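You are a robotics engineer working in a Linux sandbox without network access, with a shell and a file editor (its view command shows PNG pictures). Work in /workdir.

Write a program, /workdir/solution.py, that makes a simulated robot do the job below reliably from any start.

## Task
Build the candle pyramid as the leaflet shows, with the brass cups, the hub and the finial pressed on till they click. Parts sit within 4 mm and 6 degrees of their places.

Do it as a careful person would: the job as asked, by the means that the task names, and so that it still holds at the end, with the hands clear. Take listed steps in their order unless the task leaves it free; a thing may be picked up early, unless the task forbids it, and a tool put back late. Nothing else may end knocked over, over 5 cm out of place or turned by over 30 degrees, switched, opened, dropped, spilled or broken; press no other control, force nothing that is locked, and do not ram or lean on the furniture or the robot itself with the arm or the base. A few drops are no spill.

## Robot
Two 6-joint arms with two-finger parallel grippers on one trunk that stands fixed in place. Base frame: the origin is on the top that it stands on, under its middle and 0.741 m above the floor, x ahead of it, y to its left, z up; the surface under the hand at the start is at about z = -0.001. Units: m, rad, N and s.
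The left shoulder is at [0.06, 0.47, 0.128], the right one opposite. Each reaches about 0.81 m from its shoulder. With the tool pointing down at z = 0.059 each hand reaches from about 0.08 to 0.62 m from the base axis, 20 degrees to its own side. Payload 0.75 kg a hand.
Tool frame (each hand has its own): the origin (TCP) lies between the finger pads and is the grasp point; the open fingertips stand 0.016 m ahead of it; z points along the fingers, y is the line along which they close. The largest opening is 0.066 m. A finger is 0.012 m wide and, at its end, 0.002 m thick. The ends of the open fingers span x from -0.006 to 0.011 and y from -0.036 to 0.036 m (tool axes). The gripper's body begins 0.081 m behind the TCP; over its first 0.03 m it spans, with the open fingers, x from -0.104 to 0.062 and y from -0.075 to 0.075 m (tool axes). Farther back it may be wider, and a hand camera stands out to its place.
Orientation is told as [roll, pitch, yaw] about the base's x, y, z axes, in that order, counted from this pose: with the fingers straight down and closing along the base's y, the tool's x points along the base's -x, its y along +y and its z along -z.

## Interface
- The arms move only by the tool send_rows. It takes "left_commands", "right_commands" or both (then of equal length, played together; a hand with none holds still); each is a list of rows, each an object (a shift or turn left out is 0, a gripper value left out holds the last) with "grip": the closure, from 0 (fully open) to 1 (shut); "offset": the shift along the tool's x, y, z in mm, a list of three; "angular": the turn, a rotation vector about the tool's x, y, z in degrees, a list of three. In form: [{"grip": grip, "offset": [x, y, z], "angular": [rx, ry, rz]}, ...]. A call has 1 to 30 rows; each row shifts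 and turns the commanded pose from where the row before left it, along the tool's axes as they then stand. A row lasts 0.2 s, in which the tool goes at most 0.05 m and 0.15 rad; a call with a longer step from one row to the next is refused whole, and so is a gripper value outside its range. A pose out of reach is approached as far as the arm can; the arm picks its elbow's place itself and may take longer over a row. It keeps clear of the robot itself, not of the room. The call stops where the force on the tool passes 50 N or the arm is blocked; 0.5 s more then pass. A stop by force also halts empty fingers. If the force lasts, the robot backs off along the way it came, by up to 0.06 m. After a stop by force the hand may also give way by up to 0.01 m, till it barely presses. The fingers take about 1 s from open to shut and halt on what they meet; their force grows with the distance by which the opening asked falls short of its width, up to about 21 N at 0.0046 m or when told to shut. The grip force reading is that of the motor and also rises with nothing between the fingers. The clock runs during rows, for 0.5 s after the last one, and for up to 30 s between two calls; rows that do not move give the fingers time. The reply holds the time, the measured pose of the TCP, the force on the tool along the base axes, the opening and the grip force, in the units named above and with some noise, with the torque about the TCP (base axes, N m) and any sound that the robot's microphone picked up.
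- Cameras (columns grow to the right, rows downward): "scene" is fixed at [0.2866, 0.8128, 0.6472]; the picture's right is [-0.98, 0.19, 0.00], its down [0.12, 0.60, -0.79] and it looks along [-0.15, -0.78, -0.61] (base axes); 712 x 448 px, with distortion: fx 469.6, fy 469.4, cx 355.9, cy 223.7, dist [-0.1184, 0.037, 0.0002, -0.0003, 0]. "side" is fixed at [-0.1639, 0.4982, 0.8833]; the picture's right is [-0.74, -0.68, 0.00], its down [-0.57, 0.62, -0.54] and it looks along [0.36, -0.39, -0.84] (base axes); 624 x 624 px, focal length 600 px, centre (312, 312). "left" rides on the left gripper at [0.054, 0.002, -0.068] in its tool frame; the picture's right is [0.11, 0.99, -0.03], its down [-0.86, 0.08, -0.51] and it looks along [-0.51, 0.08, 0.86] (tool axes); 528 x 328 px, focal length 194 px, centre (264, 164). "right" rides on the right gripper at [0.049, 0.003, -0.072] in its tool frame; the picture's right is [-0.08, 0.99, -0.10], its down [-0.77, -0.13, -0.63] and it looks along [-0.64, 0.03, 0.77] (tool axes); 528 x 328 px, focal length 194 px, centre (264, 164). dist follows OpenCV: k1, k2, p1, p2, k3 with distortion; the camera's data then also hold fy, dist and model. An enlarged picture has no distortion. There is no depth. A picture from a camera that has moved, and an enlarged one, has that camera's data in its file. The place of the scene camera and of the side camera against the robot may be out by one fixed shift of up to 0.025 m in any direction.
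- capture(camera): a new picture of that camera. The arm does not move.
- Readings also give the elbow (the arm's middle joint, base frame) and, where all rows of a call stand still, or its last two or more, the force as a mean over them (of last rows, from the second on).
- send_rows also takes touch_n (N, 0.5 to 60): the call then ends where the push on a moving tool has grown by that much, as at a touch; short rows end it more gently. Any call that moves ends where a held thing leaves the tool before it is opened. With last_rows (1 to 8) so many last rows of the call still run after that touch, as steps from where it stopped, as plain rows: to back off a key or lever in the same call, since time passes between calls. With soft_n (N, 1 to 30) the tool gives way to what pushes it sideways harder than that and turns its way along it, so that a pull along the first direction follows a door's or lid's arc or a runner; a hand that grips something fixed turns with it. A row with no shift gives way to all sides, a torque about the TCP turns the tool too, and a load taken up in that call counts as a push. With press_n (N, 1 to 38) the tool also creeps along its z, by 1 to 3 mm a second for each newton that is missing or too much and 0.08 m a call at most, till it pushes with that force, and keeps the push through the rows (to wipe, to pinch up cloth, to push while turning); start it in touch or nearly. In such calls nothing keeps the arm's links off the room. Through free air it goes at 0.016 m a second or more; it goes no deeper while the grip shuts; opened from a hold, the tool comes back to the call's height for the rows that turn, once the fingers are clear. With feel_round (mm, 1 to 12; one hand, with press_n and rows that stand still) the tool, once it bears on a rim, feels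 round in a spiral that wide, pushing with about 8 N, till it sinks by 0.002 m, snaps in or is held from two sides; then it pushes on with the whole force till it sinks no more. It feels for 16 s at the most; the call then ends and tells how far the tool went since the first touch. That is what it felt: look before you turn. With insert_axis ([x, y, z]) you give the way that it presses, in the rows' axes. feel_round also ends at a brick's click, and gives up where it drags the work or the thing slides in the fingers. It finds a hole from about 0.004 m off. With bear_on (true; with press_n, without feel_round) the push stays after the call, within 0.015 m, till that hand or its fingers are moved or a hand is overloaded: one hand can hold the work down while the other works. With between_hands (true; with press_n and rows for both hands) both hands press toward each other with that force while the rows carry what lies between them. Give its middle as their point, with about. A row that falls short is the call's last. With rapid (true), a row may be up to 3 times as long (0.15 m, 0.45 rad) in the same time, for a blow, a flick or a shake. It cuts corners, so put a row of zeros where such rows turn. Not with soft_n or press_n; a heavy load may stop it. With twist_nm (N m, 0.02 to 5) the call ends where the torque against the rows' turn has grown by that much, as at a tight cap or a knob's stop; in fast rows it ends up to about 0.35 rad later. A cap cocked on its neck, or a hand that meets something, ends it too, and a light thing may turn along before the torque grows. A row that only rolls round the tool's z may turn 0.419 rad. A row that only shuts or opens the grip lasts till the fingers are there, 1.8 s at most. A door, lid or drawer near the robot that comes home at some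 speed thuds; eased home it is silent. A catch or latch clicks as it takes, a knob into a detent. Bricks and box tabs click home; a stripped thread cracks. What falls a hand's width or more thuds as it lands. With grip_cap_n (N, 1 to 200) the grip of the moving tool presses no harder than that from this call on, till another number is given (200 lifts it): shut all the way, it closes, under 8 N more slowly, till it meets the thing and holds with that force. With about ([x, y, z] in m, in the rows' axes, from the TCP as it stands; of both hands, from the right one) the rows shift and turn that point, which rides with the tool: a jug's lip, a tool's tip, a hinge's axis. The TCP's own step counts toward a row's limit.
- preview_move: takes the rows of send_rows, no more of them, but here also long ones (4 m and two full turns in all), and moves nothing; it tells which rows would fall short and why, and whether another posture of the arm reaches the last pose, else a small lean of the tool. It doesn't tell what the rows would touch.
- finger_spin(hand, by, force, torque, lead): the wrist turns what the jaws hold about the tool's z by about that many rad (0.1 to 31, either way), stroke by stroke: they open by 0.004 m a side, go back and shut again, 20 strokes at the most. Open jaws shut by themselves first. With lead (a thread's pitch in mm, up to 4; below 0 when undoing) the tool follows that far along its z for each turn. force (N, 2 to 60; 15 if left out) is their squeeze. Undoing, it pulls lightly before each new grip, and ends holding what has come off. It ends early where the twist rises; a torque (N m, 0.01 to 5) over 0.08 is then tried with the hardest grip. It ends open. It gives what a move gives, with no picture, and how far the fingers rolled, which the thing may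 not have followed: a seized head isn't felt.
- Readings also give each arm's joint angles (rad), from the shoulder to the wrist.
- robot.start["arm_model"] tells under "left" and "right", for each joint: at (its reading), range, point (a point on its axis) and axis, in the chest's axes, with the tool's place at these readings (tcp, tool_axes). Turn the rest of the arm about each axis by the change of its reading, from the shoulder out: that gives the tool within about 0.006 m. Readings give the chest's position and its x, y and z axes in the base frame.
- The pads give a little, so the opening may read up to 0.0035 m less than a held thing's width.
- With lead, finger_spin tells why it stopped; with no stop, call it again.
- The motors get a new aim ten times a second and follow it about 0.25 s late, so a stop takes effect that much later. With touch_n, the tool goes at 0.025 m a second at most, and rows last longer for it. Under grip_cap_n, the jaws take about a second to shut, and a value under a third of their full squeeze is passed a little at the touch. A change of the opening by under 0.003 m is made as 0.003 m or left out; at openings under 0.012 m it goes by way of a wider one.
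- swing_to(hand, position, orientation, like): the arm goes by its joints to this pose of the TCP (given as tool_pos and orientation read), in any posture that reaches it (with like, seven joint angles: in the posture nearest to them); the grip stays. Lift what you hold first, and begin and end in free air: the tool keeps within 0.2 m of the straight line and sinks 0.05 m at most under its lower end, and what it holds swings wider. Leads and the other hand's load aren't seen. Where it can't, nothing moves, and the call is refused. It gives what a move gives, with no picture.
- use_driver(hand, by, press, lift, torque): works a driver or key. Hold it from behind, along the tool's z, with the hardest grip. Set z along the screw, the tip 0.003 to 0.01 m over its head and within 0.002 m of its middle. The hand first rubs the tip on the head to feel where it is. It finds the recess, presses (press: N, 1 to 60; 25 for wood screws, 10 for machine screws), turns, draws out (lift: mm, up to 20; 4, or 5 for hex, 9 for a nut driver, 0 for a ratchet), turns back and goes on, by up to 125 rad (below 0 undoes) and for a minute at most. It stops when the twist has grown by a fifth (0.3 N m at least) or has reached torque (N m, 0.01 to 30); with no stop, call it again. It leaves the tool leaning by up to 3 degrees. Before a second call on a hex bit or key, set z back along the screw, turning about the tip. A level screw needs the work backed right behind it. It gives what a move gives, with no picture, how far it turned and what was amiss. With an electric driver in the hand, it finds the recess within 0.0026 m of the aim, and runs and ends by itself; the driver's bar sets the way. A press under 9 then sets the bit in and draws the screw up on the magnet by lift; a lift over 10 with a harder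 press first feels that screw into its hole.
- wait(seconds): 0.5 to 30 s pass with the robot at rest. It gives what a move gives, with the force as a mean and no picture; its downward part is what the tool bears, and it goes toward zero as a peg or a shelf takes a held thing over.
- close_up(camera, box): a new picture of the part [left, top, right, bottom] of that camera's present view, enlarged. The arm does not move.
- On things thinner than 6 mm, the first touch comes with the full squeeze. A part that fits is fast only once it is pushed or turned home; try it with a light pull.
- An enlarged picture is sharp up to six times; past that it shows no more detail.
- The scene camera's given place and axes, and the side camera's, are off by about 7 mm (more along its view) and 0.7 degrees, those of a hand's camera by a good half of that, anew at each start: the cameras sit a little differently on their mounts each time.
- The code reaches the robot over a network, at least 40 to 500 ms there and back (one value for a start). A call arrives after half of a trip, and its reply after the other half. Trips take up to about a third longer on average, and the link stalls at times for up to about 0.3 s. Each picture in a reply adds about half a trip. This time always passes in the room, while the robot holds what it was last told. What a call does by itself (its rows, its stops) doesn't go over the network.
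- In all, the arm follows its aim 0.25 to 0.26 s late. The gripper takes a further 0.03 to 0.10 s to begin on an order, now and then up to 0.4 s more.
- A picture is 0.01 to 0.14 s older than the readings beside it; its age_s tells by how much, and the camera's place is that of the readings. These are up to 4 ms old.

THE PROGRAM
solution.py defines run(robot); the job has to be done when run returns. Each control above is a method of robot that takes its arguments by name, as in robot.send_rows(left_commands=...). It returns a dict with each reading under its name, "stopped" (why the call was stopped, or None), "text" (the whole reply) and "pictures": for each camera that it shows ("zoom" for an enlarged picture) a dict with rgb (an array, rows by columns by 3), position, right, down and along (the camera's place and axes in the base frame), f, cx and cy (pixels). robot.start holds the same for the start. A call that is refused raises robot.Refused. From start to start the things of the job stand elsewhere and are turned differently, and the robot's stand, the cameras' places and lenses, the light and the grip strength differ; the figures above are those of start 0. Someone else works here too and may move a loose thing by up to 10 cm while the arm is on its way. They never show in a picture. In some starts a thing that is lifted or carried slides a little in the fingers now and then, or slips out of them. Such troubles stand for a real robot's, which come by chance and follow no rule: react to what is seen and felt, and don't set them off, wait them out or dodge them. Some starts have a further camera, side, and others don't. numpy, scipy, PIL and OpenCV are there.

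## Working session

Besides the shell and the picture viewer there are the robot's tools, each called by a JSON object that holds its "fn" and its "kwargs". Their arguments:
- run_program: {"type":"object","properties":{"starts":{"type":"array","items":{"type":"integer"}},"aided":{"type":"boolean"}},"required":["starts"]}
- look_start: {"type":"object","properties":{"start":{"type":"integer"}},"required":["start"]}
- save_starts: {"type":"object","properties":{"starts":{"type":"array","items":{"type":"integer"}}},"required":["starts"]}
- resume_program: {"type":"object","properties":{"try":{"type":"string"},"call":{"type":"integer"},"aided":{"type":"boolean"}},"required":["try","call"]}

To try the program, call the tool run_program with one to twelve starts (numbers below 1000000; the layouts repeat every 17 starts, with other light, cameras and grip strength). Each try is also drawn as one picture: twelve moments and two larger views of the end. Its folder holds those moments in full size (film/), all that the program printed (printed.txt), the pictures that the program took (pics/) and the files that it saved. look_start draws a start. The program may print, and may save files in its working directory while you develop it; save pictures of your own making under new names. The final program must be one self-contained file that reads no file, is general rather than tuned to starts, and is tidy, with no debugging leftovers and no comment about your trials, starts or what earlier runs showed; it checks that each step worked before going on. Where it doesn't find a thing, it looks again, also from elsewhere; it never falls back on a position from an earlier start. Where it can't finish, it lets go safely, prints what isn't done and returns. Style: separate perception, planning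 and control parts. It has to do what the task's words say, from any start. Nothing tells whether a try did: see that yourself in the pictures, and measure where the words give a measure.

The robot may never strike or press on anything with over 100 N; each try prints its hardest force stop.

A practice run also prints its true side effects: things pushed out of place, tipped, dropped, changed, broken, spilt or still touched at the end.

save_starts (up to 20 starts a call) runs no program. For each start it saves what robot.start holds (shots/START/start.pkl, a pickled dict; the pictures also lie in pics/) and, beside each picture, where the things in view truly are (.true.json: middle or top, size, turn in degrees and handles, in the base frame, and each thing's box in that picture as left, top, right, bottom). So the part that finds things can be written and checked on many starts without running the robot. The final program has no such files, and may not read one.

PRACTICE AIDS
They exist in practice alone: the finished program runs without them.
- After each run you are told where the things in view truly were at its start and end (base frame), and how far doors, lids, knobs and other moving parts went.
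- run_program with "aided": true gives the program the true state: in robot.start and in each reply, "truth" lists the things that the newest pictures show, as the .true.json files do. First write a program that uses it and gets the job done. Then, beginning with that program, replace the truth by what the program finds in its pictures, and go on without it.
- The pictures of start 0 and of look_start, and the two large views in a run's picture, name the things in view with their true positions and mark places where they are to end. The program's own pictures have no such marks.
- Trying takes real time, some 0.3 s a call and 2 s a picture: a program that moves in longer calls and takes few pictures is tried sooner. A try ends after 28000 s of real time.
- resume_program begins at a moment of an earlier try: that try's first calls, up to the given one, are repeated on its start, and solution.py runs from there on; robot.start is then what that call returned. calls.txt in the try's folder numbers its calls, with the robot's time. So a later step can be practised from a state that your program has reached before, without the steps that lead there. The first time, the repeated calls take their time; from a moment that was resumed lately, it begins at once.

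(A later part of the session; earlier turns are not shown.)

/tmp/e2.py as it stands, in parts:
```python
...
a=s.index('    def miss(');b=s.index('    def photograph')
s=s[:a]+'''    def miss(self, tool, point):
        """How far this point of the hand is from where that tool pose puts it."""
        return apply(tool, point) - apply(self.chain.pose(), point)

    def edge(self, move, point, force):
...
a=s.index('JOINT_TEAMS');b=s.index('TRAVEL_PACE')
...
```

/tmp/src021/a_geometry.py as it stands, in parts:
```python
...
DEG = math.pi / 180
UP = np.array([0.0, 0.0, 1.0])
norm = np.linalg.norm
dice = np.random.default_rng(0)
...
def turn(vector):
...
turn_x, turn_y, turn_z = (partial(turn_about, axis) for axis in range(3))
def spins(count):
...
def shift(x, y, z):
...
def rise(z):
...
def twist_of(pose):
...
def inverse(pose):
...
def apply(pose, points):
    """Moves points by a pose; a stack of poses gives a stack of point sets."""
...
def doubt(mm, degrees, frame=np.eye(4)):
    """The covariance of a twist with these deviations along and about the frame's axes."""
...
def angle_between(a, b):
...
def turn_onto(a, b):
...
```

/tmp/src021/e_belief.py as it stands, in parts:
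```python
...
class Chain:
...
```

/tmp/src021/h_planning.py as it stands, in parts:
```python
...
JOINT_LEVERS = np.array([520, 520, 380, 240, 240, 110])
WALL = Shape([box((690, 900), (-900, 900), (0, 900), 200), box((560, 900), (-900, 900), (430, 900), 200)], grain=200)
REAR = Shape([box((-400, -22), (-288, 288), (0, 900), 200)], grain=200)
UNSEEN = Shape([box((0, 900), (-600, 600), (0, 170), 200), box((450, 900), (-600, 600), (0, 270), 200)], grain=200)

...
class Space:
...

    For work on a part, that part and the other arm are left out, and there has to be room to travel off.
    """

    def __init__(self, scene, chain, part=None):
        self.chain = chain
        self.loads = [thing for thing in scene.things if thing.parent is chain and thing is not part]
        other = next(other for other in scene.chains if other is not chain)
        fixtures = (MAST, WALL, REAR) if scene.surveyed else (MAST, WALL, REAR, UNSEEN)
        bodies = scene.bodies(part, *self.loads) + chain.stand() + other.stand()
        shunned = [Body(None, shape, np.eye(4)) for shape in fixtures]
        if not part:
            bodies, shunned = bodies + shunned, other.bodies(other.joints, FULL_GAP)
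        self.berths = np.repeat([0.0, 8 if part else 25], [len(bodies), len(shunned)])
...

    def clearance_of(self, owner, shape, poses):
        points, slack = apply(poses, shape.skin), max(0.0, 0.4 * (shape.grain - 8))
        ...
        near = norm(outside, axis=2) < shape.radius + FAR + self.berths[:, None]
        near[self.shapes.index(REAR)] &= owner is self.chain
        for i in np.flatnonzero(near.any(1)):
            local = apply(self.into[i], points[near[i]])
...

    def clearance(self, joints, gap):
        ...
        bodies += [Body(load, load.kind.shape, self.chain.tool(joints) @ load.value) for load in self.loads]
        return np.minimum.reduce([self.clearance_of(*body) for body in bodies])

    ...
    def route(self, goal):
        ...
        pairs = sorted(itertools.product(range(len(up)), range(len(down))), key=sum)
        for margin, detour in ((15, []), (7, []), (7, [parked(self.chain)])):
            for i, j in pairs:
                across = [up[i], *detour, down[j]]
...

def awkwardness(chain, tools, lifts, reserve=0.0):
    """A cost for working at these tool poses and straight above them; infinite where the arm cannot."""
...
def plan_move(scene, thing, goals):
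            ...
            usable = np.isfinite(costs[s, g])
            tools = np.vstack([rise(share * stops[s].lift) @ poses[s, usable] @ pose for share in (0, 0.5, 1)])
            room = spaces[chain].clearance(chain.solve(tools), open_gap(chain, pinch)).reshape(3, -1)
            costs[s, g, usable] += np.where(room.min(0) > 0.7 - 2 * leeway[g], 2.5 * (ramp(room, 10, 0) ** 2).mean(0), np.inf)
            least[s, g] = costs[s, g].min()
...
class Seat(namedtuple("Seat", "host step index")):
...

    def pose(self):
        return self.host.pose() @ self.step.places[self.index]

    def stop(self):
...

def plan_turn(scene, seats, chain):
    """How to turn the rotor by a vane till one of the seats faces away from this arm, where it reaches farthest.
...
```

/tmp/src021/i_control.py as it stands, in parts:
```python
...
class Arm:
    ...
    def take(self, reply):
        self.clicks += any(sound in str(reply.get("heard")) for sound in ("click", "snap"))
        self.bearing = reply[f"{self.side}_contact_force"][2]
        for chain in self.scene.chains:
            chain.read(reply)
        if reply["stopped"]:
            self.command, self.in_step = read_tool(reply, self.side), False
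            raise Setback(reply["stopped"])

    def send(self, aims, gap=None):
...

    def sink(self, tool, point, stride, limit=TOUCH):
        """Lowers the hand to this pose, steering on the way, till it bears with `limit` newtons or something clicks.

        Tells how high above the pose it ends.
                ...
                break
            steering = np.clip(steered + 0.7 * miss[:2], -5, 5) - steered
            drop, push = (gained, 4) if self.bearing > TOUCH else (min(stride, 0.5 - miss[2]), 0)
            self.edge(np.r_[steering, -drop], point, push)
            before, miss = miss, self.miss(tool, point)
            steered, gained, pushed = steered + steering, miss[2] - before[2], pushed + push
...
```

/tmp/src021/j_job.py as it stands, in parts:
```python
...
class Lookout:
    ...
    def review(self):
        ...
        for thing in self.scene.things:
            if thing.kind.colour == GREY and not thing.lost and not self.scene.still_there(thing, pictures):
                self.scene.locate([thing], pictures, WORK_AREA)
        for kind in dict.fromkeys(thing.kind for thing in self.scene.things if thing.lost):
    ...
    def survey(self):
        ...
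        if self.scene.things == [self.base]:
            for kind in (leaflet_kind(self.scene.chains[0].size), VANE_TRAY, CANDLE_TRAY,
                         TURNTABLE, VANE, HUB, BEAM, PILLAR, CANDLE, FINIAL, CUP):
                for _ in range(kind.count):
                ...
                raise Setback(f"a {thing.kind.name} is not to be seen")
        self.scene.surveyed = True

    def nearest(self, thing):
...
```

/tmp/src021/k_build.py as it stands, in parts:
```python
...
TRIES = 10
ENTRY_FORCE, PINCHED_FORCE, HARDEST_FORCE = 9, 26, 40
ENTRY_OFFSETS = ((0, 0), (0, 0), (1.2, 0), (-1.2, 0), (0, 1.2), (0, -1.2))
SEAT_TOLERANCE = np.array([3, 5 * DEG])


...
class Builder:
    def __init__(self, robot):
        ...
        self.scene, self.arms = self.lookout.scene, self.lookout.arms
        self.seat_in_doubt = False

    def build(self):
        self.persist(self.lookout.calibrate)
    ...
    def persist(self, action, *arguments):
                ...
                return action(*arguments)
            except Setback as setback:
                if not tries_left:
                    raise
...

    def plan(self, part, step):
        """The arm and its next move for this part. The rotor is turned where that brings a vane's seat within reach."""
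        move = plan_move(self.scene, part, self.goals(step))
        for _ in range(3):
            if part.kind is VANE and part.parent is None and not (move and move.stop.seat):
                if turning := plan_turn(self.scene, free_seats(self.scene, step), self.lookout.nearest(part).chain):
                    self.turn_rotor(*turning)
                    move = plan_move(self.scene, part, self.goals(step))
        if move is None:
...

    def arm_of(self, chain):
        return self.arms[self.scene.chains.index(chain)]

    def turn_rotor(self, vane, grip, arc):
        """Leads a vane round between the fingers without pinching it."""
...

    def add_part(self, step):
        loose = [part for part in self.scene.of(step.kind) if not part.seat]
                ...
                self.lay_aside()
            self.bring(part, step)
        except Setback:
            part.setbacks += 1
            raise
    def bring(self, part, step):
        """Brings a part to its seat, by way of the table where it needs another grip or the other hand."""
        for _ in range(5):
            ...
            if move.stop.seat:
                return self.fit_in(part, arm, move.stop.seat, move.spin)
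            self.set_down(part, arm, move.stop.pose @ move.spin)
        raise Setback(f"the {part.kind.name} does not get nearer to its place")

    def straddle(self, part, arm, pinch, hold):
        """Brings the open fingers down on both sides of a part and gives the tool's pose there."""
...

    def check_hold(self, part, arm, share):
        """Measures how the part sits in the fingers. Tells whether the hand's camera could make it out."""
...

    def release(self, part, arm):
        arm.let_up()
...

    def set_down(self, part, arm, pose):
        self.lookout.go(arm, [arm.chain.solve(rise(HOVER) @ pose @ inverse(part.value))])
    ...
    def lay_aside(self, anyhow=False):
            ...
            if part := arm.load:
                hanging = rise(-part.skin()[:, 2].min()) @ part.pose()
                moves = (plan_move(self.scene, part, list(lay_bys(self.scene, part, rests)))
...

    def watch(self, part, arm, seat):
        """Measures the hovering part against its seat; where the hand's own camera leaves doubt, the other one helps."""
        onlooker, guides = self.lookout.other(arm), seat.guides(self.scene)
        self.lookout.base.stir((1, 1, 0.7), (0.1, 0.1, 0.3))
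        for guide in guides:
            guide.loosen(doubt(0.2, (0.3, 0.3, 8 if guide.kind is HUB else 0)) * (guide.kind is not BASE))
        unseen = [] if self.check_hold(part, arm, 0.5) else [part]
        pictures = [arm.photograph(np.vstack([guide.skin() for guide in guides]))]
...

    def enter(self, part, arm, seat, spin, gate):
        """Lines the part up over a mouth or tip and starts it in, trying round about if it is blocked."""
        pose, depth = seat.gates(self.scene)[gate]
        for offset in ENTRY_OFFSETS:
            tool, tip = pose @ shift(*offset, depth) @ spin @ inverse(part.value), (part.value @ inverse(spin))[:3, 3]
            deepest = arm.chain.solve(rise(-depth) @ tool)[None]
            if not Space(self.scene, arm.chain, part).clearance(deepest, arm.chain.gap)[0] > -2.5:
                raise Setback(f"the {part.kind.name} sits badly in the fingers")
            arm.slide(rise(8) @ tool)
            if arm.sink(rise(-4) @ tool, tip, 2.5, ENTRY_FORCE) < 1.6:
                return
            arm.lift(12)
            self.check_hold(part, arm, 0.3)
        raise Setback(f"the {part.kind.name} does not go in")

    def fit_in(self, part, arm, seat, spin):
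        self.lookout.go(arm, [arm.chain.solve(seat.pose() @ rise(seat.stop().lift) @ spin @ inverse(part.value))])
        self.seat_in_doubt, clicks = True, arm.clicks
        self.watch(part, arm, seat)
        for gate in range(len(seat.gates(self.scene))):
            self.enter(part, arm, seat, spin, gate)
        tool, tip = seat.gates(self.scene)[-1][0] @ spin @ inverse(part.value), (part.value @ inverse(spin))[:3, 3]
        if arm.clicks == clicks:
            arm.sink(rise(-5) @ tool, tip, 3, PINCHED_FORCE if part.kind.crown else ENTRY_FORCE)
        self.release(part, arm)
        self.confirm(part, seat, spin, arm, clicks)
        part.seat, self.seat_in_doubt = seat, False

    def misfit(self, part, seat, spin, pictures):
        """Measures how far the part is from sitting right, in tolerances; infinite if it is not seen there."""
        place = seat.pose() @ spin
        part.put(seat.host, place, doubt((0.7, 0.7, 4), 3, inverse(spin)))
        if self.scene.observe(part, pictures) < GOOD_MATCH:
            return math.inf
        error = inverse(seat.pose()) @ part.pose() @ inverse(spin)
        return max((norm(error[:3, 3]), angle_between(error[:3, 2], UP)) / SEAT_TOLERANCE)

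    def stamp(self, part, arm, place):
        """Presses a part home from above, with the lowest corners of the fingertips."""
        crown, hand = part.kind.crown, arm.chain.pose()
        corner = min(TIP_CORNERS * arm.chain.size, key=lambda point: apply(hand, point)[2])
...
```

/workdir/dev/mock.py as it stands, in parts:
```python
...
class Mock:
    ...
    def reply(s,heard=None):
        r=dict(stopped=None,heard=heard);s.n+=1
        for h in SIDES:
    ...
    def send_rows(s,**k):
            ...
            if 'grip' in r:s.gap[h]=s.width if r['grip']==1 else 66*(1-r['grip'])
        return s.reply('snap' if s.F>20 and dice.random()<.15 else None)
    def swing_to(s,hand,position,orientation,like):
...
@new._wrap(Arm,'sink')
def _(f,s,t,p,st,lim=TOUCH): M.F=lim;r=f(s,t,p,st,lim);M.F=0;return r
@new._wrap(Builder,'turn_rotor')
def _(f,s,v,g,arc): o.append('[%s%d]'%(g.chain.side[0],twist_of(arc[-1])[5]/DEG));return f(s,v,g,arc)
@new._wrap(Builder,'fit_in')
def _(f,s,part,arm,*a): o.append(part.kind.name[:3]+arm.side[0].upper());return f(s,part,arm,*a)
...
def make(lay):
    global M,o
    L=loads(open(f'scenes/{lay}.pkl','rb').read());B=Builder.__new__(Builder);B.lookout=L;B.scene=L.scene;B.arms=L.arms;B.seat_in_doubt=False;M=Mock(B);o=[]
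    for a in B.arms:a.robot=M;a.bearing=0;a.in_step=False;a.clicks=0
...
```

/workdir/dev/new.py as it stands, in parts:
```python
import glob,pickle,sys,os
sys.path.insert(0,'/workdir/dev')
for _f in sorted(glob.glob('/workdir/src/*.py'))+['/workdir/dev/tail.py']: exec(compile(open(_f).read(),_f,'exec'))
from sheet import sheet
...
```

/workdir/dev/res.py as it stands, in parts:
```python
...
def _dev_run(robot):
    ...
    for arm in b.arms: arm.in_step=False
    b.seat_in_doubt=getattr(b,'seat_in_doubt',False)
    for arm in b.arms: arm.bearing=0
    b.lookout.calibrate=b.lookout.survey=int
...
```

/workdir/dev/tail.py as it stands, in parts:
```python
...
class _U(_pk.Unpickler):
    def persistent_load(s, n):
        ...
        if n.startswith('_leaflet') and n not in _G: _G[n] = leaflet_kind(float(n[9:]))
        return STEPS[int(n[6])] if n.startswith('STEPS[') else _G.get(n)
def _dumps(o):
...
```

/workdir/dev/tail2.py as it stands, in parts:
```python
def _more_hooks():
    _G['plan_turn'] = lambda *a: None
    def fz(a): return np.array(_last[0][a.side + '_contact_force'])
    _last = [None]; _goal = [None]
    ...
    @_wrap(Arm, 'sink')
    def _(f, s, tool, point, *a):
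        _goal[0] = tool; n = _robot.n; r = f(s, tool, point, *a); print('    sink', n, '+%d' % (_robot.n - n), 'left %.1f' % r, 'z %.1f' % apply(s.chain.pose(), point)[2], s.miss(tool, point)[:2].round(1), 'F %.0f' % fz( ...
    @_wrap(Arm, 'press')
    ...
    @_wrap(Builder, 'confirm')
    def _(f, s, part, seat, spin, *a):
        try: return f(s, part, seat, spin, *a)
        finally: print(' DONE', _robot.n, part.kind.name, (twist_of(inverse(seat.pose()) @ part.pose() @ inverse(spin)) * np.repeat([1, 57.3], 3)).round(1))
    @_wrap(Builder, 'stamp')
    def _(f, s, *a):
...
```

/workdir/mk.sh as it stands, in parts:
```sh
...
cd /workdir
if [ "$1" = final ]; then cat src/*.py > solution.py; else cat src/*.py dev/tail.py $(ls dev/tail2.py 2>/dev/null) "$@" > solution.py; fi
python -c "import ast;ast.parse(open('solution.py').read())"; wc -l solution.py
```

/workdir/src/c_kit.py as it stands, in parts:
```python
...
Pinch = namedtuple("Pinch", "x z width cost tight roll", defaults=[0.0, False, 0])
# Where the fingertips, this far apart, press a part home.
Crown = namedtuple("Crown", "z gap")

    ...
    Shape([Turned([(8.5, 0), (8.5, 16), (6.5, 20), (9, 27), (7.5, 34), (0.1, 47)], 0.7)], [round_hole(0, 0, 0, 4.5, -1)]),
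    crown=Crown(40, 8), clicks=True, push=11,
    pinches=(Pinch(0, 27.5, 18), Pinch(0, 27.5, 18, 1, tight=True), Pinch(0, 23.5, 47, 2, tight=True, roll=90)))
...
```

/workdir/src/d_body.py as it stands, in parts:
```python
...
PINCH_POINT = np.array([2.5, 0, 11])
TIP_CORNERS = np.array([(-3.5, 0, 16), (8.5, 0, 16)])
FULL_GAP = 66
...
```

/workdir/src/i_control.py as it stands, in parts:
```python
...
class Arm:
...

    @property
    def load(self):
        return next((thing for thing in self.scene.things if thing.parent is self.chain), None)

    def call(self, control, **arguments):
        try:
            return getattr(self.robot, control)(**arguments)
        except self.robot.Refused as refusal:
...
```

```bash
cd /workdir/dev && python - <<'E'
from sub import sub
f='src/h_planning.py'
sub(f,'''WALL = Shape([box((690, 900), (-900, 900), (0, 900), 200), box((560, 900), (-900, 900), (430, 900), 200)], grain=200)
REAR = Shape([box((-400, -22), (-288, 288), (0, 900), 200)], grain=200)
''','''BOUNDS = [Shape([box(*sides, 200)], grain=200) for sides in (
    ((690, 900), (-900, 900), (0, 900)), ((560, 900), (-900, 900), (430, 900)),
    ((150, 900), (-900, -570), (0, 100)), ((150, 900), (600, 900), (0, 80)))]
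''')
sub(f,'''    For work on a part, that part and the other arm are left out, and there has to be room to travel off.
    """

    def __init__(self, scene, chain, part=None):
        self.chain = chain
''','''    For work on a part, that part and the other arm are left out, the fingers may go between
    the vanes, and there has to be room to travel off.
    """

    def __init__(self, scene, chain, part=None):
        self.chain, self.at_work = chain, part is not None
''')
sub(f,'''        fixtures = (MAST, WALL, REAR) if scene.surveyed else (MAST, WALL, REAR, UNSEEN)
        bodies = scene.bodies(part, *self.loads) + chain.stand() + other.stand()
        shunned = [Body(None, shape, np.eye(4)) for shape in fixtures]
''','''        bodies = scene.bodies(part, *self.loads) + chain.stand() + other.stand()
        bodies += [Body(None, ROTOR_SWEEP, vane.parent.pose()) for vane in scene.of(VANE) if vane.seat][:1]
        shunned = [Body(None, shape, np.eye(4)) for shape in [MAST, *BOUNDS] + [UNSEEN] * (not scene.surveyed)]
''')
sub(f,"def clearance_of(self, owner, shape, poses):","def clearance_of(self, shape, poses):")
sub(f,'''        near[self.shapes.index(REAR)] &= owner is self.chain
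''','''        if self.at_work and ROTOR_SWEEP in self.shapes:
            near[self.shapes.index(ROTOR_SWEEP)] &= shape in (PALM, FOREARM)
''')
sub(f,'''        return np.minimum.reduce([self.clearance_of(*body) for body in bodies])''',
'''        return np.minimum.reduce([guard_room(joints, gap)] + [self.clearance_of(shape, poses) for _, shape, poses in bodies])''')
sub(f,'''        for margin, detour in ((15, []), (7, []), (7, [parked(self.chain)])):
''','''        haven = parked(self.chain)
        roll_over = [np.r_[haven[:5], joints[5]] for joints in (self.chain.joints, goal)]
        for margin, detour in ((15, []), (7, []), (7, [haven]), (7, roll_over)):
''')
sub(f,'''def awkwardness(chain''','''def way_out(tools):
    """The shift along the faces of the finger pads that raises the tool by a millimetre."""
    way = UP - tools[..., 2:3, 1] * tools[..., :3, 1]
    return way / way[..., 2:]


def drawn_back(tools, height):
    result = tools.copy()
    result[..., :3, 3] += height * way_out(tools)
    return result


def awkwardness(chain''')
sub(f,'''            tools = np.vstack([rise(share * stops[s].lift) @ poses[s, usable] @ pose for share in (0, 0.5, 1)])
            room = spaces[chain].clearance(chain.solve(tools), open_gap(chain, pinch)).reshape(3, -1)
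''','''            tools = poses[s, usable] @ pose
            tools = np.vstack([tools, drawn_back(tools, HOVER / 2), rise(stops[s].lift) @ tools])
            room = spaces[chain].clearance(chain.solve(tools), open_gap(chain, pinch)).reshape(3, -1)
''')
sub(f,'''    def pose(self):
        return self.host.pose() @ self.step.places[self.index]
''','''    @property
    def place(self):
        return self.step.places[self.index]

    def pose(self):
        return self.host.pose() @ self.place
''')
s=open('/workdir/'+f).read();s=s[:s.index('def plan_turn')]
s+='''def plan_stamp(scene, part):
    """How to set the fingertips on a part's crown, as upright as may be; or None.

    Gives the arm's chain, the tool's pose against the crown's place, and the point of the hand that touches.
    """
    crown, options = part.kind.crown, []
    turns = (spins(ROUND)[:, None] @ turn_y(np.arange(-50, 51, 10) * DEG) @ FINGERS_DOWN).reshape(-1, 4, 4)
    for chain in scene.chains:
        points = (FINGERTIP - np.outer(np.sign(turns[:, 2, 0].round(3)), (crown.edge, 0, 0))) * chain.size
        poses = turns @ [shift(*-point) for point in points]
        tools = shift(*apply(part.pose(), crown.z * UP)) @ poses
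        joints = chain.solve(tools)
        room = Space(scene, chain, part).clearance(joints, crown.gap)
        costs = awkwardness(chain, tools, HOVER) + 4 * (1 + turns[:, 2, 2]) + 2.5 * ramp(room, 15, 0) ** 2
        costs += np.minimum(travel(chain.joints, joints) / 400, 0.5) + 0.2 * part.setbacks * dice.random(len(costs))
        options += [(costs[i], chain, poses[i], points[i]) for i in np.flatnonzero(np.isfinite(costs) & (room > 0))]
    return min(options, key=lambda option: option[0])[1:] if options else None
'''
open('/workdir/'+f,'w').write(s)
sub('src/d_body.py','TIP_CORNERS = np.array([(-3.5, 0, 16), (8.5, 0, 16)])','FINGERTIP = np.array([2.5, 0, 16])')
f='src/c_kit.py'
sub(f,'''# Where the fingertips, this far apart, press a part home.
Crown = namedtuple("Crown", "z gap")''','''# Where the fingertips, this far apart, press a part home; when they lean, they touch so far along their edges.
Crown = namedtuple("Crown", "z gap edge", defaults=[6])''')
sub(f,'Crown(40, 8)','Crown(40, 8, 0)')
E
python - <<'E'
import sys;sys.path.insert(0,'/workdir/dev')
from new import *
for k in (VANE,HUB,CUP,FINIAL,TURNTABLE,PILLAR,CANDLE,BEAM):
    print(k.name,'firm',[r[2,:3].round(2).tolist() for r in k.firm_rests],'all',len(k.rests(2)))
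print([r[2,:3].round(2).tolist() for r in VANE.rests(2)])
E
```

```text
vane firm [[0.0, 0.22, -0.97], [0.0, 0.72, -0.7], [0.13, -0.97, 0.2], [-0.18, -0.46, 0.87], [-0.11, -0.68, 0.72], [1.0, 0.0, 0.0]] all 6
hub firm [[-0.59, 0.0, -0.81], [-1.0, 0.0, 0.0], [0.0, 0.0, 1.0]] all 4
cup firm [[-0.94, 0.0, -0.34], [-0.71, 0.0, 0.7], [0.0, 0.0, -1.0], [0.0, 0.0, 1.0]] all 4
finial firm [[-1.0, 0.0, 0.02], [0.0, 0.0, 1.0]] all 2
turntable firm [[-0.96, 0.0, -0.28], [0.0, 0.0, 1.0]] all 2
pillar firm [[-1.0, 0.0, 0.0]] all 3
candle firm [[-1.0, 0.0, 0.0], [0.0, 0.0, 1.0]] all 3
beam firm [[0.0, 0.0, 1.0], [0.0, 1.0, 0.0], [0.0, -1.0, 0.0], [0.0, 0.0, -1.0]] all 6
[[0.0, 0.22, -0.97], [0.0, 0.72, -0.7], [0.13, -0.97, 0.2], [-0.18, -0.46, 0.87], [-0.11, -0.68, 0.72], [1.0, 0.0, 0.0]]
```

```bash
cd /workdir/dev && grep -c plan_stamp ../src/h_planning.py && python - <<'E'
from sub import sub
f='src/i_control.py'
sub(f,'''        self.clicks += any(sound in str(reply.get("heard")) for sound in ("click", "snap"))
''','''        self.clicks += any(sound in str(reply.get("heard")) for sound in ("click", "snap"))
''')
sub(f,'''        if reply["stopped"]:
            self.command, self.in_step = read_tool(reply, self.side), False
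            raise Setback(reply["stopped"])
''','''        lag = norm((self.command - link_poses(self.chain.joints - sag(self.chain.joints))[-1])[:3, 3])
        if reply["stopped"] or "out of reach" in reply["text"] or lag > 20 + 1.5 * norm(reply[f"{self.side}_contact_force"]):
            self.command, self.in_step = read_tool(reply, self.side), False
            raise Setback(reply["stopped"] or f"the {self.side} arm does not follow")
''')
sub(f,'''    def sink(self, tool, point, stride, limit=TOUCH):
        """Lowers the hand to this pose, steering on the way, till it bears with `limit` newtons or something clicks.
''','''    def sink(self, tool, point, stride, limit=TOUCH, way=UP):
        """Steers the hand down this way to the pose, till it bears with `limit` newtons or something clicks.
''')
sub(f,'''            steering = np.clip(steered + 0.7 * miss[:2], -5, 5) - steered
''','''            steering = np.clip(steered + 0.7 * (miss - miss[2] * way)[:2], -5, 5) - steered
''')
sub(f,'''            self.edge(np.r_[steering, -drop], point, push)
''','''            self.edge(np.r_[steering, 0] - drop * way, point, push)
''')
f='src/j_job.py'
sub(f,"if thing.kind.colour == GREY and not thing.lost and not self.scene.still_there(thing, pictures):\n                self.scene.locate([thing], pictures, WORK_AREA)",
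 "if thing.kind is TRAY and not thing.lost and not self.scene.still_there(thing, pictures):\n                self.scene.locate([thing], pictures, WORK_AREA)")
sub(f,'''            for kind in (leaflet_kind(self.scene.chains[0].size), VANE_TRAY, CANDLE_TRAY,
                         TURNTABLE, VANE, HUB, BEAM, PILLAR, CANDLE, FINIAL, CUP):''',
'''            for kind in (leaflet_kind(self.scene.chains[0].size), TRAY, TURNTABLE, VANE, HUB, BEAM, PILLAR, CANDLE, FINIAL, CUP):''')
sub(f,'''        self.scene.surveyed = True
''','''        self.scene.add_rack()
        self.scene.surveyed = True
''')
E
python - <<'E'
import sys;sys.path.insert(0,'/workdir/dev')
from new import *
for name in sorted(glob.glob('/workdir/runs/021_*')):
    R=Run(name.split('/')[-1]);o=[];bad=0
    for n,h,c,j,r in commands(R):
        lag=norm((link_poses(c)[-1]-link_poses(j-sag(j))[-1])[:3,3]);F=norm(r[h+'_contact_force']);bad+='out of reach' in r['text']
        o.append((round(lag-1.5*F,1),n,round(lag),round(F)))
    print(name[-2:],bad,sorted(o)[-3:])
E
```

```text
1
17 0 [(np.float64(21.8), 441, 51, 19), (np.float64(22.9), 855, 50, 18), (np.float64(27.7), 856, 58, 20)]
21 22 [(np.float64(33.9), 445, 37, 2), (np.float64(39.6), 459, 43, 2), (np.float64(40.6), 461, 43, 2)]
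23 4 [(np.float64(84.8), 541, 87, 2), (np.float64(107.7), 546, 115, 5), (np.float64(113.1), 547, 123, 6)]
25 10 [(np.float64(100.8), 608, 104, 2), (np.float64(122.3), 612, 127, 3), (np.float64(134.7), 613, 137, 2)]
26 0 [(np.float64(24.3), 1387, 51, 18), (np.float64(26.2), 1389, 59, 22), (np.float64(27.2), 1388, 59, 21)]
27 0 [(np.float64(26.6), 805, 58, 21), (np.float64(28.6), 1330, 61, 21), (np.float64(29.0), 412, 68, 26)]
28 0 [(np.float64(109.7), 488, 112, 2), (np.float64(110.8), 434, 113, 1), (np.float64(113.4), 489, 116, 2)]
29 0 [(np.float64(-2.1), 1, 0, 1), (np.float64(-0.4), 2, 1, 1)]
30 9 [(np.float64(101.4), 413, 105, 2), (np.float64(128.9), 417, 137, 6), (np.float64(276.2), 418, 284, 5)]
31 20 [(np.float64(26.1), 395, 29, 2), (np.float64(30.7), 406, 33, 1), (np.float64(31.6), 407, 34, 1)]
32 0 [(np.float64(15.4), 670, 46, 21), (np.float64(15.6), 414, 17, 1), (np.float64(17.5), 1702, 37, 13)]
33 0 [(np.float64(10.1), 605, 12, 1), (np.float64(14.5), 928, 17, 2), (np.float64(16.2), 927, 17, 1)]
```

```bash
cd /workdir/dev && python - <<'E'
from sub import sub
f='src/k_build.py'
s=open('/workdir/'+f).read()
def between(a,b): return s[s.index(a):s.index(b)]
sub(f,'''ENTRY_FORCE, PINCHED_FORCE, HARDEST_FORCE = 9, 26, 40
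ENTRY_OFFSETS = ((0, 0), (0, 0), (1.2, 0), (-1.2, 0), (0, 1.2), (0, -1.2))
SEAT_TOLERANCE = np.array([3, 5 * DEG])
''','''MISHAPS = (Setback, ValueError, cv2.error)
BINDING_PULL, ENTRY_FORCE, HARDEST_FORCE = 5.5, 9, 40
ROUND_ABOUT = np.array([(0, 0), (0, 0), (1, 0), (-1, 0), (0, 1), (0, -1)])
SEAT_TOLERANCE = np.array([3, 5 * DEG])

# A part let go of at its seat: how it was turned, and how many clicks had been heard before it went in.
Fitting = namedtuple("Fitting", "seat spin clicks")
''')
sub(f,'''        self.seat_in_doubt = False

    def build(self):''','''        self.seat_in_doubt, self.fitting = False, None

    @property
    def clicks(self):
        return sum(arm.clicks for arm in self.arms)

    def build(self):''')
sub(f,'''            except Setback as setback:
                if not tries_left:''','''            except MISHAPS as setback:
                if not tries_left:''')
sub(f,between('    def plan(self','    def arm_of'),'''    def plan(self, part, step):
        """The arm and its next move for this part."""
        move = plan_move(self.scene, part, self.goals(step))
        if move is None:
            raise Setback(f"there is no way to bring the {part.kind.name} to its place")
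        return self.arm_of(move.chain), move

''')
sub(f,between('    def turn_rotor','    def add_part'),'')
sub(f,'''            self.bring(part, step)
        except Setback:
''','''            self.confirm(part, None if self.fitting else self.bring(part, step))
        except MISHAPS:
''')
sub(f,'''        """Brings a part to its seat, by way of the table where it needs another grip or the other hand."""''',
'''        """Brings a part to its seat, by way of the table where it needs another grip or hand; gives the last arm."""''')
sub(f,'''                return self.fit_in(part, arm, move.stop.seat, move.spin)
''','''                self.fit_in(part, arm, move.stop.seat, move.spin)
                return arm
''')
sub(f,between('    def straddle','    def check_hold'),'''    def straddle(self, part, arm, move):
        """Brings the open fingers down on both sides of a part."""
        self.lookout.go(arm, [arm.chain.solve(drawn_back(part.pose() @ move.hold, HOVER))])
        arm.set_gap(open_gap(arm.chain, move.pinch))
        part.stir(0.7, 0.7)
        self.take_aim(part, arm)
        tool = part.pose() @ move.hold
        for stride in (2.5, 1.5, 1):
            arm.slide(drawn_back(tool, 9))
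            if arm.sink(tool, PINCH_POINT, stride, way=way_out(tool)) > -1.8:
                break

    def take_aim(self, part, arm):
        if self.scene.observe(part, [arm.photograph(part.skin())]) < GOOD_MATCH:
            raise Setback(f"the {part.kind.name} is not under the fingers")

    def pick(self, part, arm, move):
        self.straddle(part, arm, move)
        arm.set_gap(0)
        part.put(arm.chain, part.pose(), doubt(0.1, 0.1))
        part.pinch = move.pinch
        if not (self.holds(arm) and self.draw_out(part, arm)):
            self.release(part, arm)
            raise Setback(f"the {part.kind.name} did not come along")
        self.check_hold(part, arm, 1)

    def draw_out(self, part, arm):
        """Lifts a part and tells whether it came free. A cocked peg is set straight first, and rocked if it binds."""
        start, axis, peg = arm.chain.pose(), part.pose()[:3, 2], shift(*apply(part.pose(), PEG / 2 * UP))
        straight = turn_onto(axis, UP) if part.kind is VANE and angle_between(axis, UP) < 8 * DEG else np.eye(4)
        for rock in 2 * DEG * ROUND_ABOUT:
            arm.slide(peg @ turn(np.r_[rock, 0]) @ straight @ inverse(peg) @ start)
            arm.lift(lift_for(part.kind))
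            if arm.bearing > -BINDING_PULL:
                return True
        arm.slide(start)
        return False

''')
sub(f,between('    def release','    def set_down'),'''    def release(self, part, arm, host=None):
        part.put(host, part.pose(), level_doubt(part.kind, part.pose(), 2, 5))
        with suppress(Setback):
            arm.let_up()
        arm.set_gap(open_gap(arm.chain, part.pinch))
        arm.slide(drawn_back(arm.chain.pose(), HOVER))

''')
sub(f,"hanging = rise(-part.skin()[:, 2].min()) @ part.pose()","hanging = part.kind.grounded(part.pose())")
sub(f,'''    def watch(self, part, arm, seat):''','''    def allow_for_play(self, seat):
        """The base may have slid a little, its riders have play, and the rotor turns freely."""
        self.lookout.base.stir((1, 1, 0.7), (0.1, 0.1, 0.3))
        for guide in seat.guides(self.scene):
            guide.loosen(doubt(0.2, (0.3, 0.3, 8 if guide.kind is HUB else 0)) * (guide.kind is not BASE))

    def watch(self, part, arm, seat):''')
sub(f,'''        self.lookout.base.stir((1, 1, 0.7), (0.1, 0.1, 0.3))
        for guide in guides:
            guide.loosen(doubt(0.2, (0.3, 0.3, 8 if guide.kind is HUB else 0)) * (guide.kind is not BASE))
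''','''        self.allow_for_play(seat)
''')
s=open('/workdir/'+f).read()
s=s[:s.index('    def enter(')]+'''    def enter(self, part, arm, seat, spin, gate):
        """Lines the part up over a mouth or tip and starts it in, trying round about if it is blocked."""
        (pose, depth), clicks = seat.gates(self.scene)[gate], self.clicks
        for offset in 1.2 * ROUND_ABOUT:
            tool, tip = pose @ shift(*offset, depth) @ spin @ inverse(part.value), (part.value @ inverse(spin))[:3, 3]
            deepest = arm.chain.solve(rise(-depth) @ tool)[None]
            if not Space(self.scene, arm.chain, part).clearance(deepest, arm.chain.gap)[0] > -2.5:
                raise Setback(f"the {part.kind.name} sits badly in the fingers")
            arm.slide(rise(8) @ tool)
            entered = 4 - arm.sink(rise(-4) @ tool, tip, 2.5, ENTRY_FORCE)
            if 0.7 < entered < 2.4 and part.kind.push > ENTRY_FORCE:
                entered = 4 - arm.sink(rise(-4) @ tool, tip, 2.5, part.kind.push)
            if entered > 2.4 or self.clicks > clicks:
                return
            arm.lift(12)
            self.check_hold(part, arm, 0.3)
        raise Setback(f"the {part.kind.name} does not go in")

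    def fit_in(self, part, arm, seat, spin):
        self.lookout.go(arm, [arm.chain.solve(seat.pose() @ rise(seat.stop().lift) @ spin @ inverse(part.value))])
        self.seat_in_doubt, clicks = True, self.clicks
        self.watch(part, arm, seat)
        for gate in range(len(seat.gates(self.scene))):
            self.enter(part, arm, seat, spin, gate)
        pose, depth = seat.gates(self.scene)[-1]
        tool, tip = pose @ spin @ inverse(part.value), (part.value @ inverse(spin))[:3, 3]
        with suppress(Setback):
            if self.clicks == clicks:
                arm.sink(rise(-5) @ tool, tip, 3, part.kind.push)
        if not part.kind.clicks and depth + arm.miss(tool, tip)[2] < 5:
            raise Setback(f"the {part.kind.name} does not go in")
        self.fitting = Fitting(seat, spin, clicks)
        self.release(part, arm, seat.host)

    def misfit_in(self, part, pictures):
        """Measures how far the part is from sitting right, in tolerances; infinite if it is not seen there."""
        seat, spin, _ = self.fitting
        self.allow_for_play(seat)
        part.put(seat.host, seat.pose() @ spin, doubt((0.7, 0.7, 4), 3, inverse(spin)))
        if self.scene.observe(part, pictures) < GOOD_MATCH:
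            return math.inf
        error = inverse(seat.pose()) @ part.pose() @ inverse(spin)
        return max((norm(error[:3, 3]), angle_between(error[:3, 2], UP)) / SEAT_TOLERANCE)

    def misfit(self, part, arm):
        """The misfit as this arm sees it from where it is or, if that leaves doubt, as closer looks show it."""
        misfit = self.misfit_in(part, [arm.photograph(part.skin())]) if arm else math.inf
        if misfit > 1:
            misfit = self.misfit_in(part, self.lookout.close_looks(arm or self.lookout.nearest(part), part))
        return misfit

    def stamp(self, part, seat):
        """Presses a part home from above with the fingertips, and gives the arm that did."""
        plan = plan_stamp(self.scene, part)
        if plan is None:
            raise Setback(f"there is no way to press the {part.kind.name} home")
        (chain, hand, point), crown = plan, part.kind.crown
        arm = self.arm_of(chain)

        def above(pose, height):
            return shift(*apply(pose, crown.z * UP) + height * UP) @ hand

        self.lookout.go(arm, [chain.solve(above(part.pose(), HOVER))])
        self.allow_for_play(seat)
        self.take_aim(part, arm)
        arm.set_gap(crown.gap)
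        arm.slide(above(part.pose(), 12))
        arm.sink(above(part.pose(), -5), point, 2.5)
        arm.sink(above(seat.pose(), -10), point, 2.5, HARDEST_FORCE if part.kind.clicks else ENTRY_FORCE)
        arm.let_up()
        arm.set_gap(crown.gap + 6)
        arm.lift(HOVER)
        arm.set_gap(open_gap(chain, part.pinch))
        return arm

    def confirm(self, part, arm):
        """Makes sure that the part let go of sits right and, if it is one that clicks, has clicked."""
        (seat, spin, clicks), kind = self.fitting, part.kind
        self.seat_in_doubt, misfit = True, self.misfit(part, arm)
        for _ in range(3):
            if kind.crown and misfit < 4 and (self.clicks == clicks if kind.clicks else misfit > 1):
                misfit = self.misfit(part, self.stamp(part, seat))
        self.fitting = None
        if misfit > (0.3 if kind.clicks else 1) and not (kind.clicks and self.clicks > clicks):
            part.put(None, part.pose(), level_doubt(kind, part.pose(), 2, 5))
            raise Setback(f"the {kind.name} does not sit right")
        if misfit > 1:
            part.put(seat.host, seat.pose() @ spin, doubt(0.7, 1))
        part.seat, self.seat_in_doubt = seat, misfit > 1


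def run(robot):
    builder = Builder(robot)
    try:
        builder.build()
    except MISHAPS as setback:
        print(f"Giving up, as {setback}. Not done: {', '.join(builder.missing())}.")
        with suppress(*MISHAPS):
            builder.persist(builder.lay_aside, True)
    with suppress(*MISHAPS):
        builder.persist(builder.lookout.park)
'''
open('/workdir/'+f,'w').write(s)

f='dev/tail2.py'
sub(f,"    _G['plan_turn'] = lambda *a: None\n","")
sub(f,'''    def _(f, s, tool, point, *a):
        _goal[0] = tool; n = _robot.n; r = f(s, tool, point, *a);''','''    def _(f, s, tool, point, *a, **k):
        _goal[0] = tool; n = _robot.n; r = f(s, tool, point, *a, **k);''')
sub(f,'''    def _(f, s, part, seat, spin, *a):
        try: return f(s, part, seat, spin, *a)''','''    def _(f, s, part, *a):
        seat, spin, _ = s.fitting
        try: return f(s, part, *a)''')
sub(f,'''    @_wrap(Builder, 'stamp')''','''    @_wrap(Arm, 'lift')
    def _(f, s, h):
        z = s.chain.pose()[2, 3]; f(s, h)
        if s.bearing < -4.2: print('    PULL', _robot.n, s.bearing, 'rose %.0f of %.0f' % (s.chain.pose()[2, 3] - z, h))
    @_wrap(Builder, 'stamp')''')
sub('dev/tail.py',"return STEPS[int(n[6])] if n.startswith('STEPS[') else _G.get(n)","return STEPS[int(n[6])] if n.startswith('STEPS[') else _G.get('TRAY' if n.endswith('_TRAY') else n)")
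sub('dev/mock.py','''@new._wrap(Builder,'turn_rotor')
def _(f,s,v,g,arc): o.append('[%s%d]'%(g.chain.side[0],twist_of(arc[-1])[5]/DEG));return f(s,v,g,arc)
''','''@new._wrap(Builder,'stamp')
def _(f,s,part,seat): a=f(s,part,seat);o.append('[%s%d]'%(a.side[0],angle_between(a.chain.pose()[:3,2],-UP)/DEG));return a
''')
sub('dev/mock.py',"def _(f,s,t,p,st,lim=TOUCH): M.F=lim;r=f(s,t,p,st,lim);M.F=0;return r","def _(f,s,t,p,st,lim=TOUCH,**k): M.F=lim;r=f(s,t,p,st,lim,**k);M.F=0;return r")
sub('dev/mock.py',"r=dict(stopped=None,heard=heard)","r=dict(stopped=None,heard=heard,text='')")
sub('dev/mock.py',"s.F>20 and dice.random()<.15","s.F>20 and dice.random()<(.1 if s.F<30 else .6)")
sub('dev/mock.py',"B.seat_in_doubt=False;M=Mock(B);o=[]","B.seat_in_doubt=False;B.fitting=None;M=Mock(B);o=[]\n    if not B.scene.of(RACK):B.scene.add_rack()")
sub('dev/res.py',"    b.seat_in_doubt=getattr(b,'seat_in_doubt',False)\n","    b.fitting=getattr(b,'fitting',None)\n    if not b.scene.of(RACK):\n        V=b.scene.things;b.scene.things=[t for t in V if not (t.kind is VANE and t.seat)] if any(t.kind is VANE and not t.seat for t in V) else list(V);b.scene.add_rack();b.scene.things=V+b.scene.things[-1:]\n")
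E
python - <<'E'
import sys;sys.path.insert(0,'/workdir/dev')
from new import *
for name in sorted(glob.glob('/workdir/runs/021_*')):
    R=Run(name.split('/')[-1]);b=[r for m,k,t,r in R.L if k=='note' and t=='survey']
    if b: open('/workdir/dev/scenes/%s.pkl'%name[-2:],'wb').write(b[0])
E
ls scenes; (timeout 550 python mock.py 21 23 25 26 > /tmp/m1.txt 2>&1 &) ; timeout 550 python mock.py 31 30 28 33; sleep 20; cat /tmp/m1.txt
```

```text
0.pkl
1.pkl
17.pkl
2.pkl
21.pkl
23.pkl
25.pkl
26.pkl
27.pkl
28.pkl
3.pkl
30.pkl
31.pkl
32.pkl
33.pkl
4.pkl
5.pkl
6.pkl
7.pkl
8.pkl
Trying again, as the right arm does not follow.
Trying again, as the left arm does not follow.
Trying again, as the left arm does not follow.
Trying again, as the left arm does not follow.
Trying again, as the left arm does not follow.
Trying again, as the left arm does not follow.
Trying again, as the left arm does not follow.
Trying again, as the left arm does not follow.
Trying again, as the left arm does not follow.
Trying again, as the left arm does not follow.
Trying again, as the left arm does not follow.
Trying again, as the right arm does not follow.
Trying again, as the right arm does not follow.
Trying again, as the right arm does not follow.
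Trying again, as the right arm does not follow.
Trying again, as the right arm does not follow.
Trying again, as the right arm does not follow.
Trying again, as the right arm does not follow.
Trying again, as the right arm does not follow.
Trying again, as the left arm does not follow.
Trying again, as the left arm does not follow.
Trying again, as the left arm does not follow.
Trying again, as the left arm does not follow.
Trying again, as the left arm does not follow.
31 calls 1220 sim 2321 s cpu 42 turL > turL turL pilL pilL pilL beaR cupL cupL [l20] cupL > cupL cupL [l20] cupL cupL [l19] cupL canL canL canL canL canL canL hubR hubR [r10] vanR vanR vanR vanR vanR vanR vanR vanR vanR > finR finR > finR [l0]
Trying again, as the left arm does not follow.
Trying again, as the right arm does not follow.
Trying again, as the left arm does not follow.
Trying again, as the left arm does not follow.
Trying again, as the left arm does not follow.
Trying again, as the left arm does not follow.
Trying again, as the left arm does not follow.
Trying again, as the left arm does not follow.
Trying again, as the left arm does not follow.
Trying again, as the left arm does not follow.
Trying again, as the left arm does not follow.
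Trying again, as the left arm does not follow.
Trying again, as the left arm does not follow.
Trying again, as the left arm does not follow.
Trying again, as the right arm does not follow.
Trying again, as the right arm does not follow.
Trying again, as the right arm does not follow.
Trying again, as the right arm does not follow.
Trying again, as the right arm does not follow.
Trying again, as the right arm does not follow.
Trying again, as the right arm does not follow.
Trying again, as the right arm does not follow.
Trying again, as the right arm does not follow.
Trying again, as the right arm does not follow.
30 calls 1244 sim 2348 s cpu 38 turL > turL turL pilL pilL pilL beaR cupL cupL [r19] cupL cupL > cupL cupL [r9] cupL cupL [l19] [l19] cupL [l19] canL canL canL canL canL canL > > hubR hubR vanR > vanR vanR > vanR vanR vanR > vanR vanR vanR vanR vanR finR finR [l0]
Trying again, as the left arm does not follow.
Trying again, as the left arm does not follow.
Trying again, as the left arm does not follow.
Trying again, as there is no way to bring the cup to its place.
Trying again, as there is no way to bring the cup to its place.
Trying again, as there is no way to bring the cup to its place.
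Trying again, as there is no way to bring the cup to its place.
Trying again, as there is no way to bring the cup to its place.
Trying again, as there is no way to bring the cup to its place.
Trying again, as there is no way to bring the cup to its place.
Trying again, as there is no way to bring the cup to its place.
Trying again, as there is no way to bring the cup to its place.
Traceback (most recent call last):
  File "/workdir/dev/mock.py", line 52, in <module>
    try:B.build();B.lookout.park()
        ~~~~~~~^^
  File "/workdir/src/k_build.py", line 44, in build
    self.persist(self.add_part, step)
    ~~~~~~~~~~~~^^^^^^^^^^^^^^^^^^^^^
  File "/workdir/src/k_build.py", line 53, in persist
    return action(*arguments)
  File "/workdir/src/k_build.py", line 99, in add_part
    self.confirm(part, None if self.fitting else self.bring(part, step))
                                                 ~~~~~~~~~~^^^^^^^^^^^^
  File "/workdir/src/k_build.py", line 109, in bring
    self.pick(part, *self.plan(part, step))
                     ~~~~~~~~~^^^^^^^^^^^^
  File "/workdir/src/k_build.py", line 84, in plan
    raise Setback(f"there is no way to bring the {part.kind.name} to its place")
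new.Setback: there is no way to bring the cup to its place

28 calls 388 sim 717 s cpu 22 turL pilL pilL beaR cupL cupL [r29] [r29] cupL cupL [l19]
Trying again, as the left arm does not follow.
Trying again, as the left arm does not follow.
Trying again, as the right arm does not follow.
Trying again, as the right arm does not follow.
Trying again, as the left arm does not follow.
Trying again, as the left arm does not follow.
Trying again, as the left arm does not follow.
Trying again, as the left arm does not follow.
Trying again, as the left arm does not follow.
Trying again, as the left arm does not follow.
Trying again, as the left arm does not follow.
Trying again, as the left arm does not follow.
Trying again, as the left arm does not follow.
Trying again, as the left arm does not follow.
Trying again, as the left arm does not follow.
Trying again, as the left arm does not follow.
Trying again, as the right arm does not follow.
Trying again, as the right arm does not follow.
Trying again, as the right arm does not follow.
Trying again, as the right arm does not follow.
Trying again, as the right arm does not follow.
Trying again, as the right arm does not follow.
Trying again, as the right arm does not follow.
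Trying again, as the right arm does not follow.
Trying again, as the right arm does not follow.
33 calls 1199 sim 2281 s cpu 36 turL turL pilL pilL pilL beaR cupL cupL > cupL [l29] cupL > cupL cupL cupL > cupL [l19] [l19] cupL [l20] canL > canL canL canL canL canL canL canL hubR vanR vanR vanR > vanR vanR vanR vanR vanR > vanR finR [l0]
Trying again, as the right arm does not follow.
Trying again, as the left arm does not follow.
Trying again, as the left arm does not follow.
Trying again, as there is no way to bring the beam to its place.
Trying again, as there is no way to bring the beam to its place.
Trying again, as there is no way to bring the beam to its place.
Trying again, as there is no way to bring the beam to its place.
Trying again, as there is no way to bring the beam to its place.
Trying again, as there is no way to bring the beam to its place.
Trying again, as there is no way to bring the beam to its place.
Trying again, as there is no way to bring the beam to its place.
Trying again, as there is no way to bring the beam to its place.
Traceback (most recent call last):
  File "/workdir/dev/mock.py", line 52, in <module>
    try:B.build();B.lookout.park()
        ~~~~~~~^^
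  File "/workdir/src/k_build.py", line 44, in build
    self.persist(self.add_part, step)
    ~~~~~~~~~~~~^^^^^^^^^^^^^^^^^^^^^
  File "/workdir/src/k_build.py", line 53, in persist
    return action(*arguments)
  File "/workdir/src/k_build.py", line 99, in add_part
    self.confirm(part, None if self.fitting else self.bring(part, step))
                                                 ~~~~~~~~~~^^^^^^^^^^^^
  File "/workdir/src/k_build.py", line 109, in bring
    self.pick(part, *self.plan(part, step))
                     ~~~~~~~~~^^^^^^^^^^^^
  File "/workdir/src/k_build.py", line 84, in plan
    raise Setback(f"there is no way to bring the {part.kind.name} to its place")
new.Setback: there is no way to bring the beam to its place

21 calls 190 sim 355 s cpu 8 turL pilL pilL pilL
Trying again, as the left arm does not follow.
Trying again, as the right arm does not follow.
Trying again, as the left arm does not follow.
Trying again, as the left arm does not follow.
Trying again, as the right arm does not follow.
Trying again, as the left arm does not follow.
Trying again, as the left arm does not follow.
Trying again, as the left arm does not follow.
Trying again, as the left arm does not follow.
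Trying again, as the left arm does not follow.
Trying again, as there is no way to bring the cup to its place.
Trying again, as there is no way to bring the cup to its place.
Trying again, as there is no way to bring the cup to its place.
Trying again, as there is no way to bring the cup to its place.
Trying again, as there is no way to bring the cup to its place.
Trying again, as there is no way to bring the cup to its place.
Trying again, as there is no way to bring the cup to its place.
Trying again, as there is no way to bring the cup to its place.
Trying again, as there is no way to bring the cup to its place.
Traceback (most recent call last):
  File "/workdir/dev/mock.py", line 52, in <module>
    try:B.build();B.lookout.park()
        ~~~~~~~^^
  File "/workdir/src/k_build.py", line 44, in build
    self.persist(self.add_part, step)
    ~~~~~~~~~~~~^^^^^^^^^^^^^^^^^^^^^
  File "/workdir/src/k_build.py", line 53, in persist
    return action(*arguments)
  File "/workdir/src/k_build.py", line 99, in add_part
    self.confirm(part, None if self.fitting else self.bring(part, step))
                                                 ~~~~~~~~~~^^^^^^^^^^^^
  File "/workdir/src/k_build.py", line 109, in bring
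    self.pick(part, *self.plan(part, step))
                     ~~~~~~~~~^^^^^^^^^^^^
  File "/workdir/src/k_build.py", line 84, in plan
    raise Setback(f"there is no way to bring the {part.kind.name} to its place")
new.Setback: there is no way to bring the cup to its place

23 calls 465 sim 932 s cpu 29 turL pilL pilL pilL beaR > > cupL > cupL cupL > cupR
Trying again, as the left arm does not follow.
Trying again, as the left arm does not follow.
Trying again, as the left arm does not follow.
Trying again, as the left arm does not follow.
Trying again, as the left arm does not follow.
Trying again, as the left arm does not follow.
Trying again, as the left arm does not follow.
Trying again, as the left arm does not follow.
Trying again, as the left arm does not follow.
Trying again, as the left arm does not follow.
Trying again, as the left arm does not follow.
Trying again, as the left arm does not follow.
Trying again, as the left arm does not follow.
k()
        ~~~~~~~^^
  File "/workdir/src/k_build.py", line 44, in build
    self.persist(self.add_part, step)
    ~~~~~~~~~~~~^^^^^^^^^^^^^^^^^^^^^
  File "/workdir/src/k_build.py", line 52, in persist
    self.recover()
    ~~~~~~~~~~~~^^
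  File "/workdir/src/k_build.py", line 65, in recover
    arm.set_gap(0)
    ~~~~~~~~~~~^^^
  File "/workdir/src/i_control.py", line 72, in set_gap
    self.send([joints_for(self.command)] * 3, gap)
    ~~~~~~~~~^^^^^^^^^^^^^^^^^^^^^^^^^^^^^^^^^^^^^
  File "/workdir/src/i_control.py", line 69, in send
    self.take(self.call("send_rows", **{f"{self.side}_commands": rows[first:first + 30]}))
    ~~~~~~~~~^^^^^^^^^^^^^^^^^^^^^^^^^^^^^^^^^^^^^^^^^^^^^^^^^^^^^^^^^^^^^^^^^^^^^^^^^^^^^
  File "/workdir/src/i_control.py", line 52, in take
    raise Setback(reply["stopped"] or f"the {self.side} arm does not follow")
new.Setback: the left arm does not follow

25 calls 122 sim 257 s cpu 3 turL pilL pilL
Trying again, as the left arm does not follow.
Trying again, as there is no way to bring the cup to its place.
Trying again, as there is no way to bring the cup to its place.
Trying again, as there is no way to bring the cup to its place.
Trying again, as there is no way to bring the cup to its place.
Trying again, as there is no way to bring the cup to its place.
Trying again, as there is no way to bring the cup to its place.
Trying again, as there is no way to bring the cup to its place.
Trying again, as there is no way to bring the cup to its place.
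Trying again, as there is no way to bring the cup to its place.
Traceback (most recent call last):
  File "/workdir/dev/mock.py", line 52, in <module>
    try:B.build();B.lookout.park()
        ~~~~~~~^^
  File "/workdir/src/k_build.py", line 44, in build
    self.persist(self.add_part, step)
    ~~~~~~~~~~~~^^^^^^^^^^^^^^^^^^^^^
  File "/workdir/src/k_build.py", line 53, in persist
    return action(*arguments)
  File "/workdir/src/k_build.py", line 99, in add_part
    self.confirm(part, None if self.fitting else self.bring(part, step))
                                                 ~~~~~~~~~~^^^^^^^^^^^^
  File "/workdir/src/k_build.py", line 109, in bring
    self.pick(part, *self.plan(part, step))
                     ~~~~~~~~~^^^^^^^^^^^^
  File "/workdir/src/k_build.py", line 84, in plan
    raise Setback(f"there is no way to bring the {part.kind.name} to its place")
new.Setback: there is no way to bring the cup to its place

26 calls 241 sim 446 s cpu 15 turL pilL pilL pilL beaR
```

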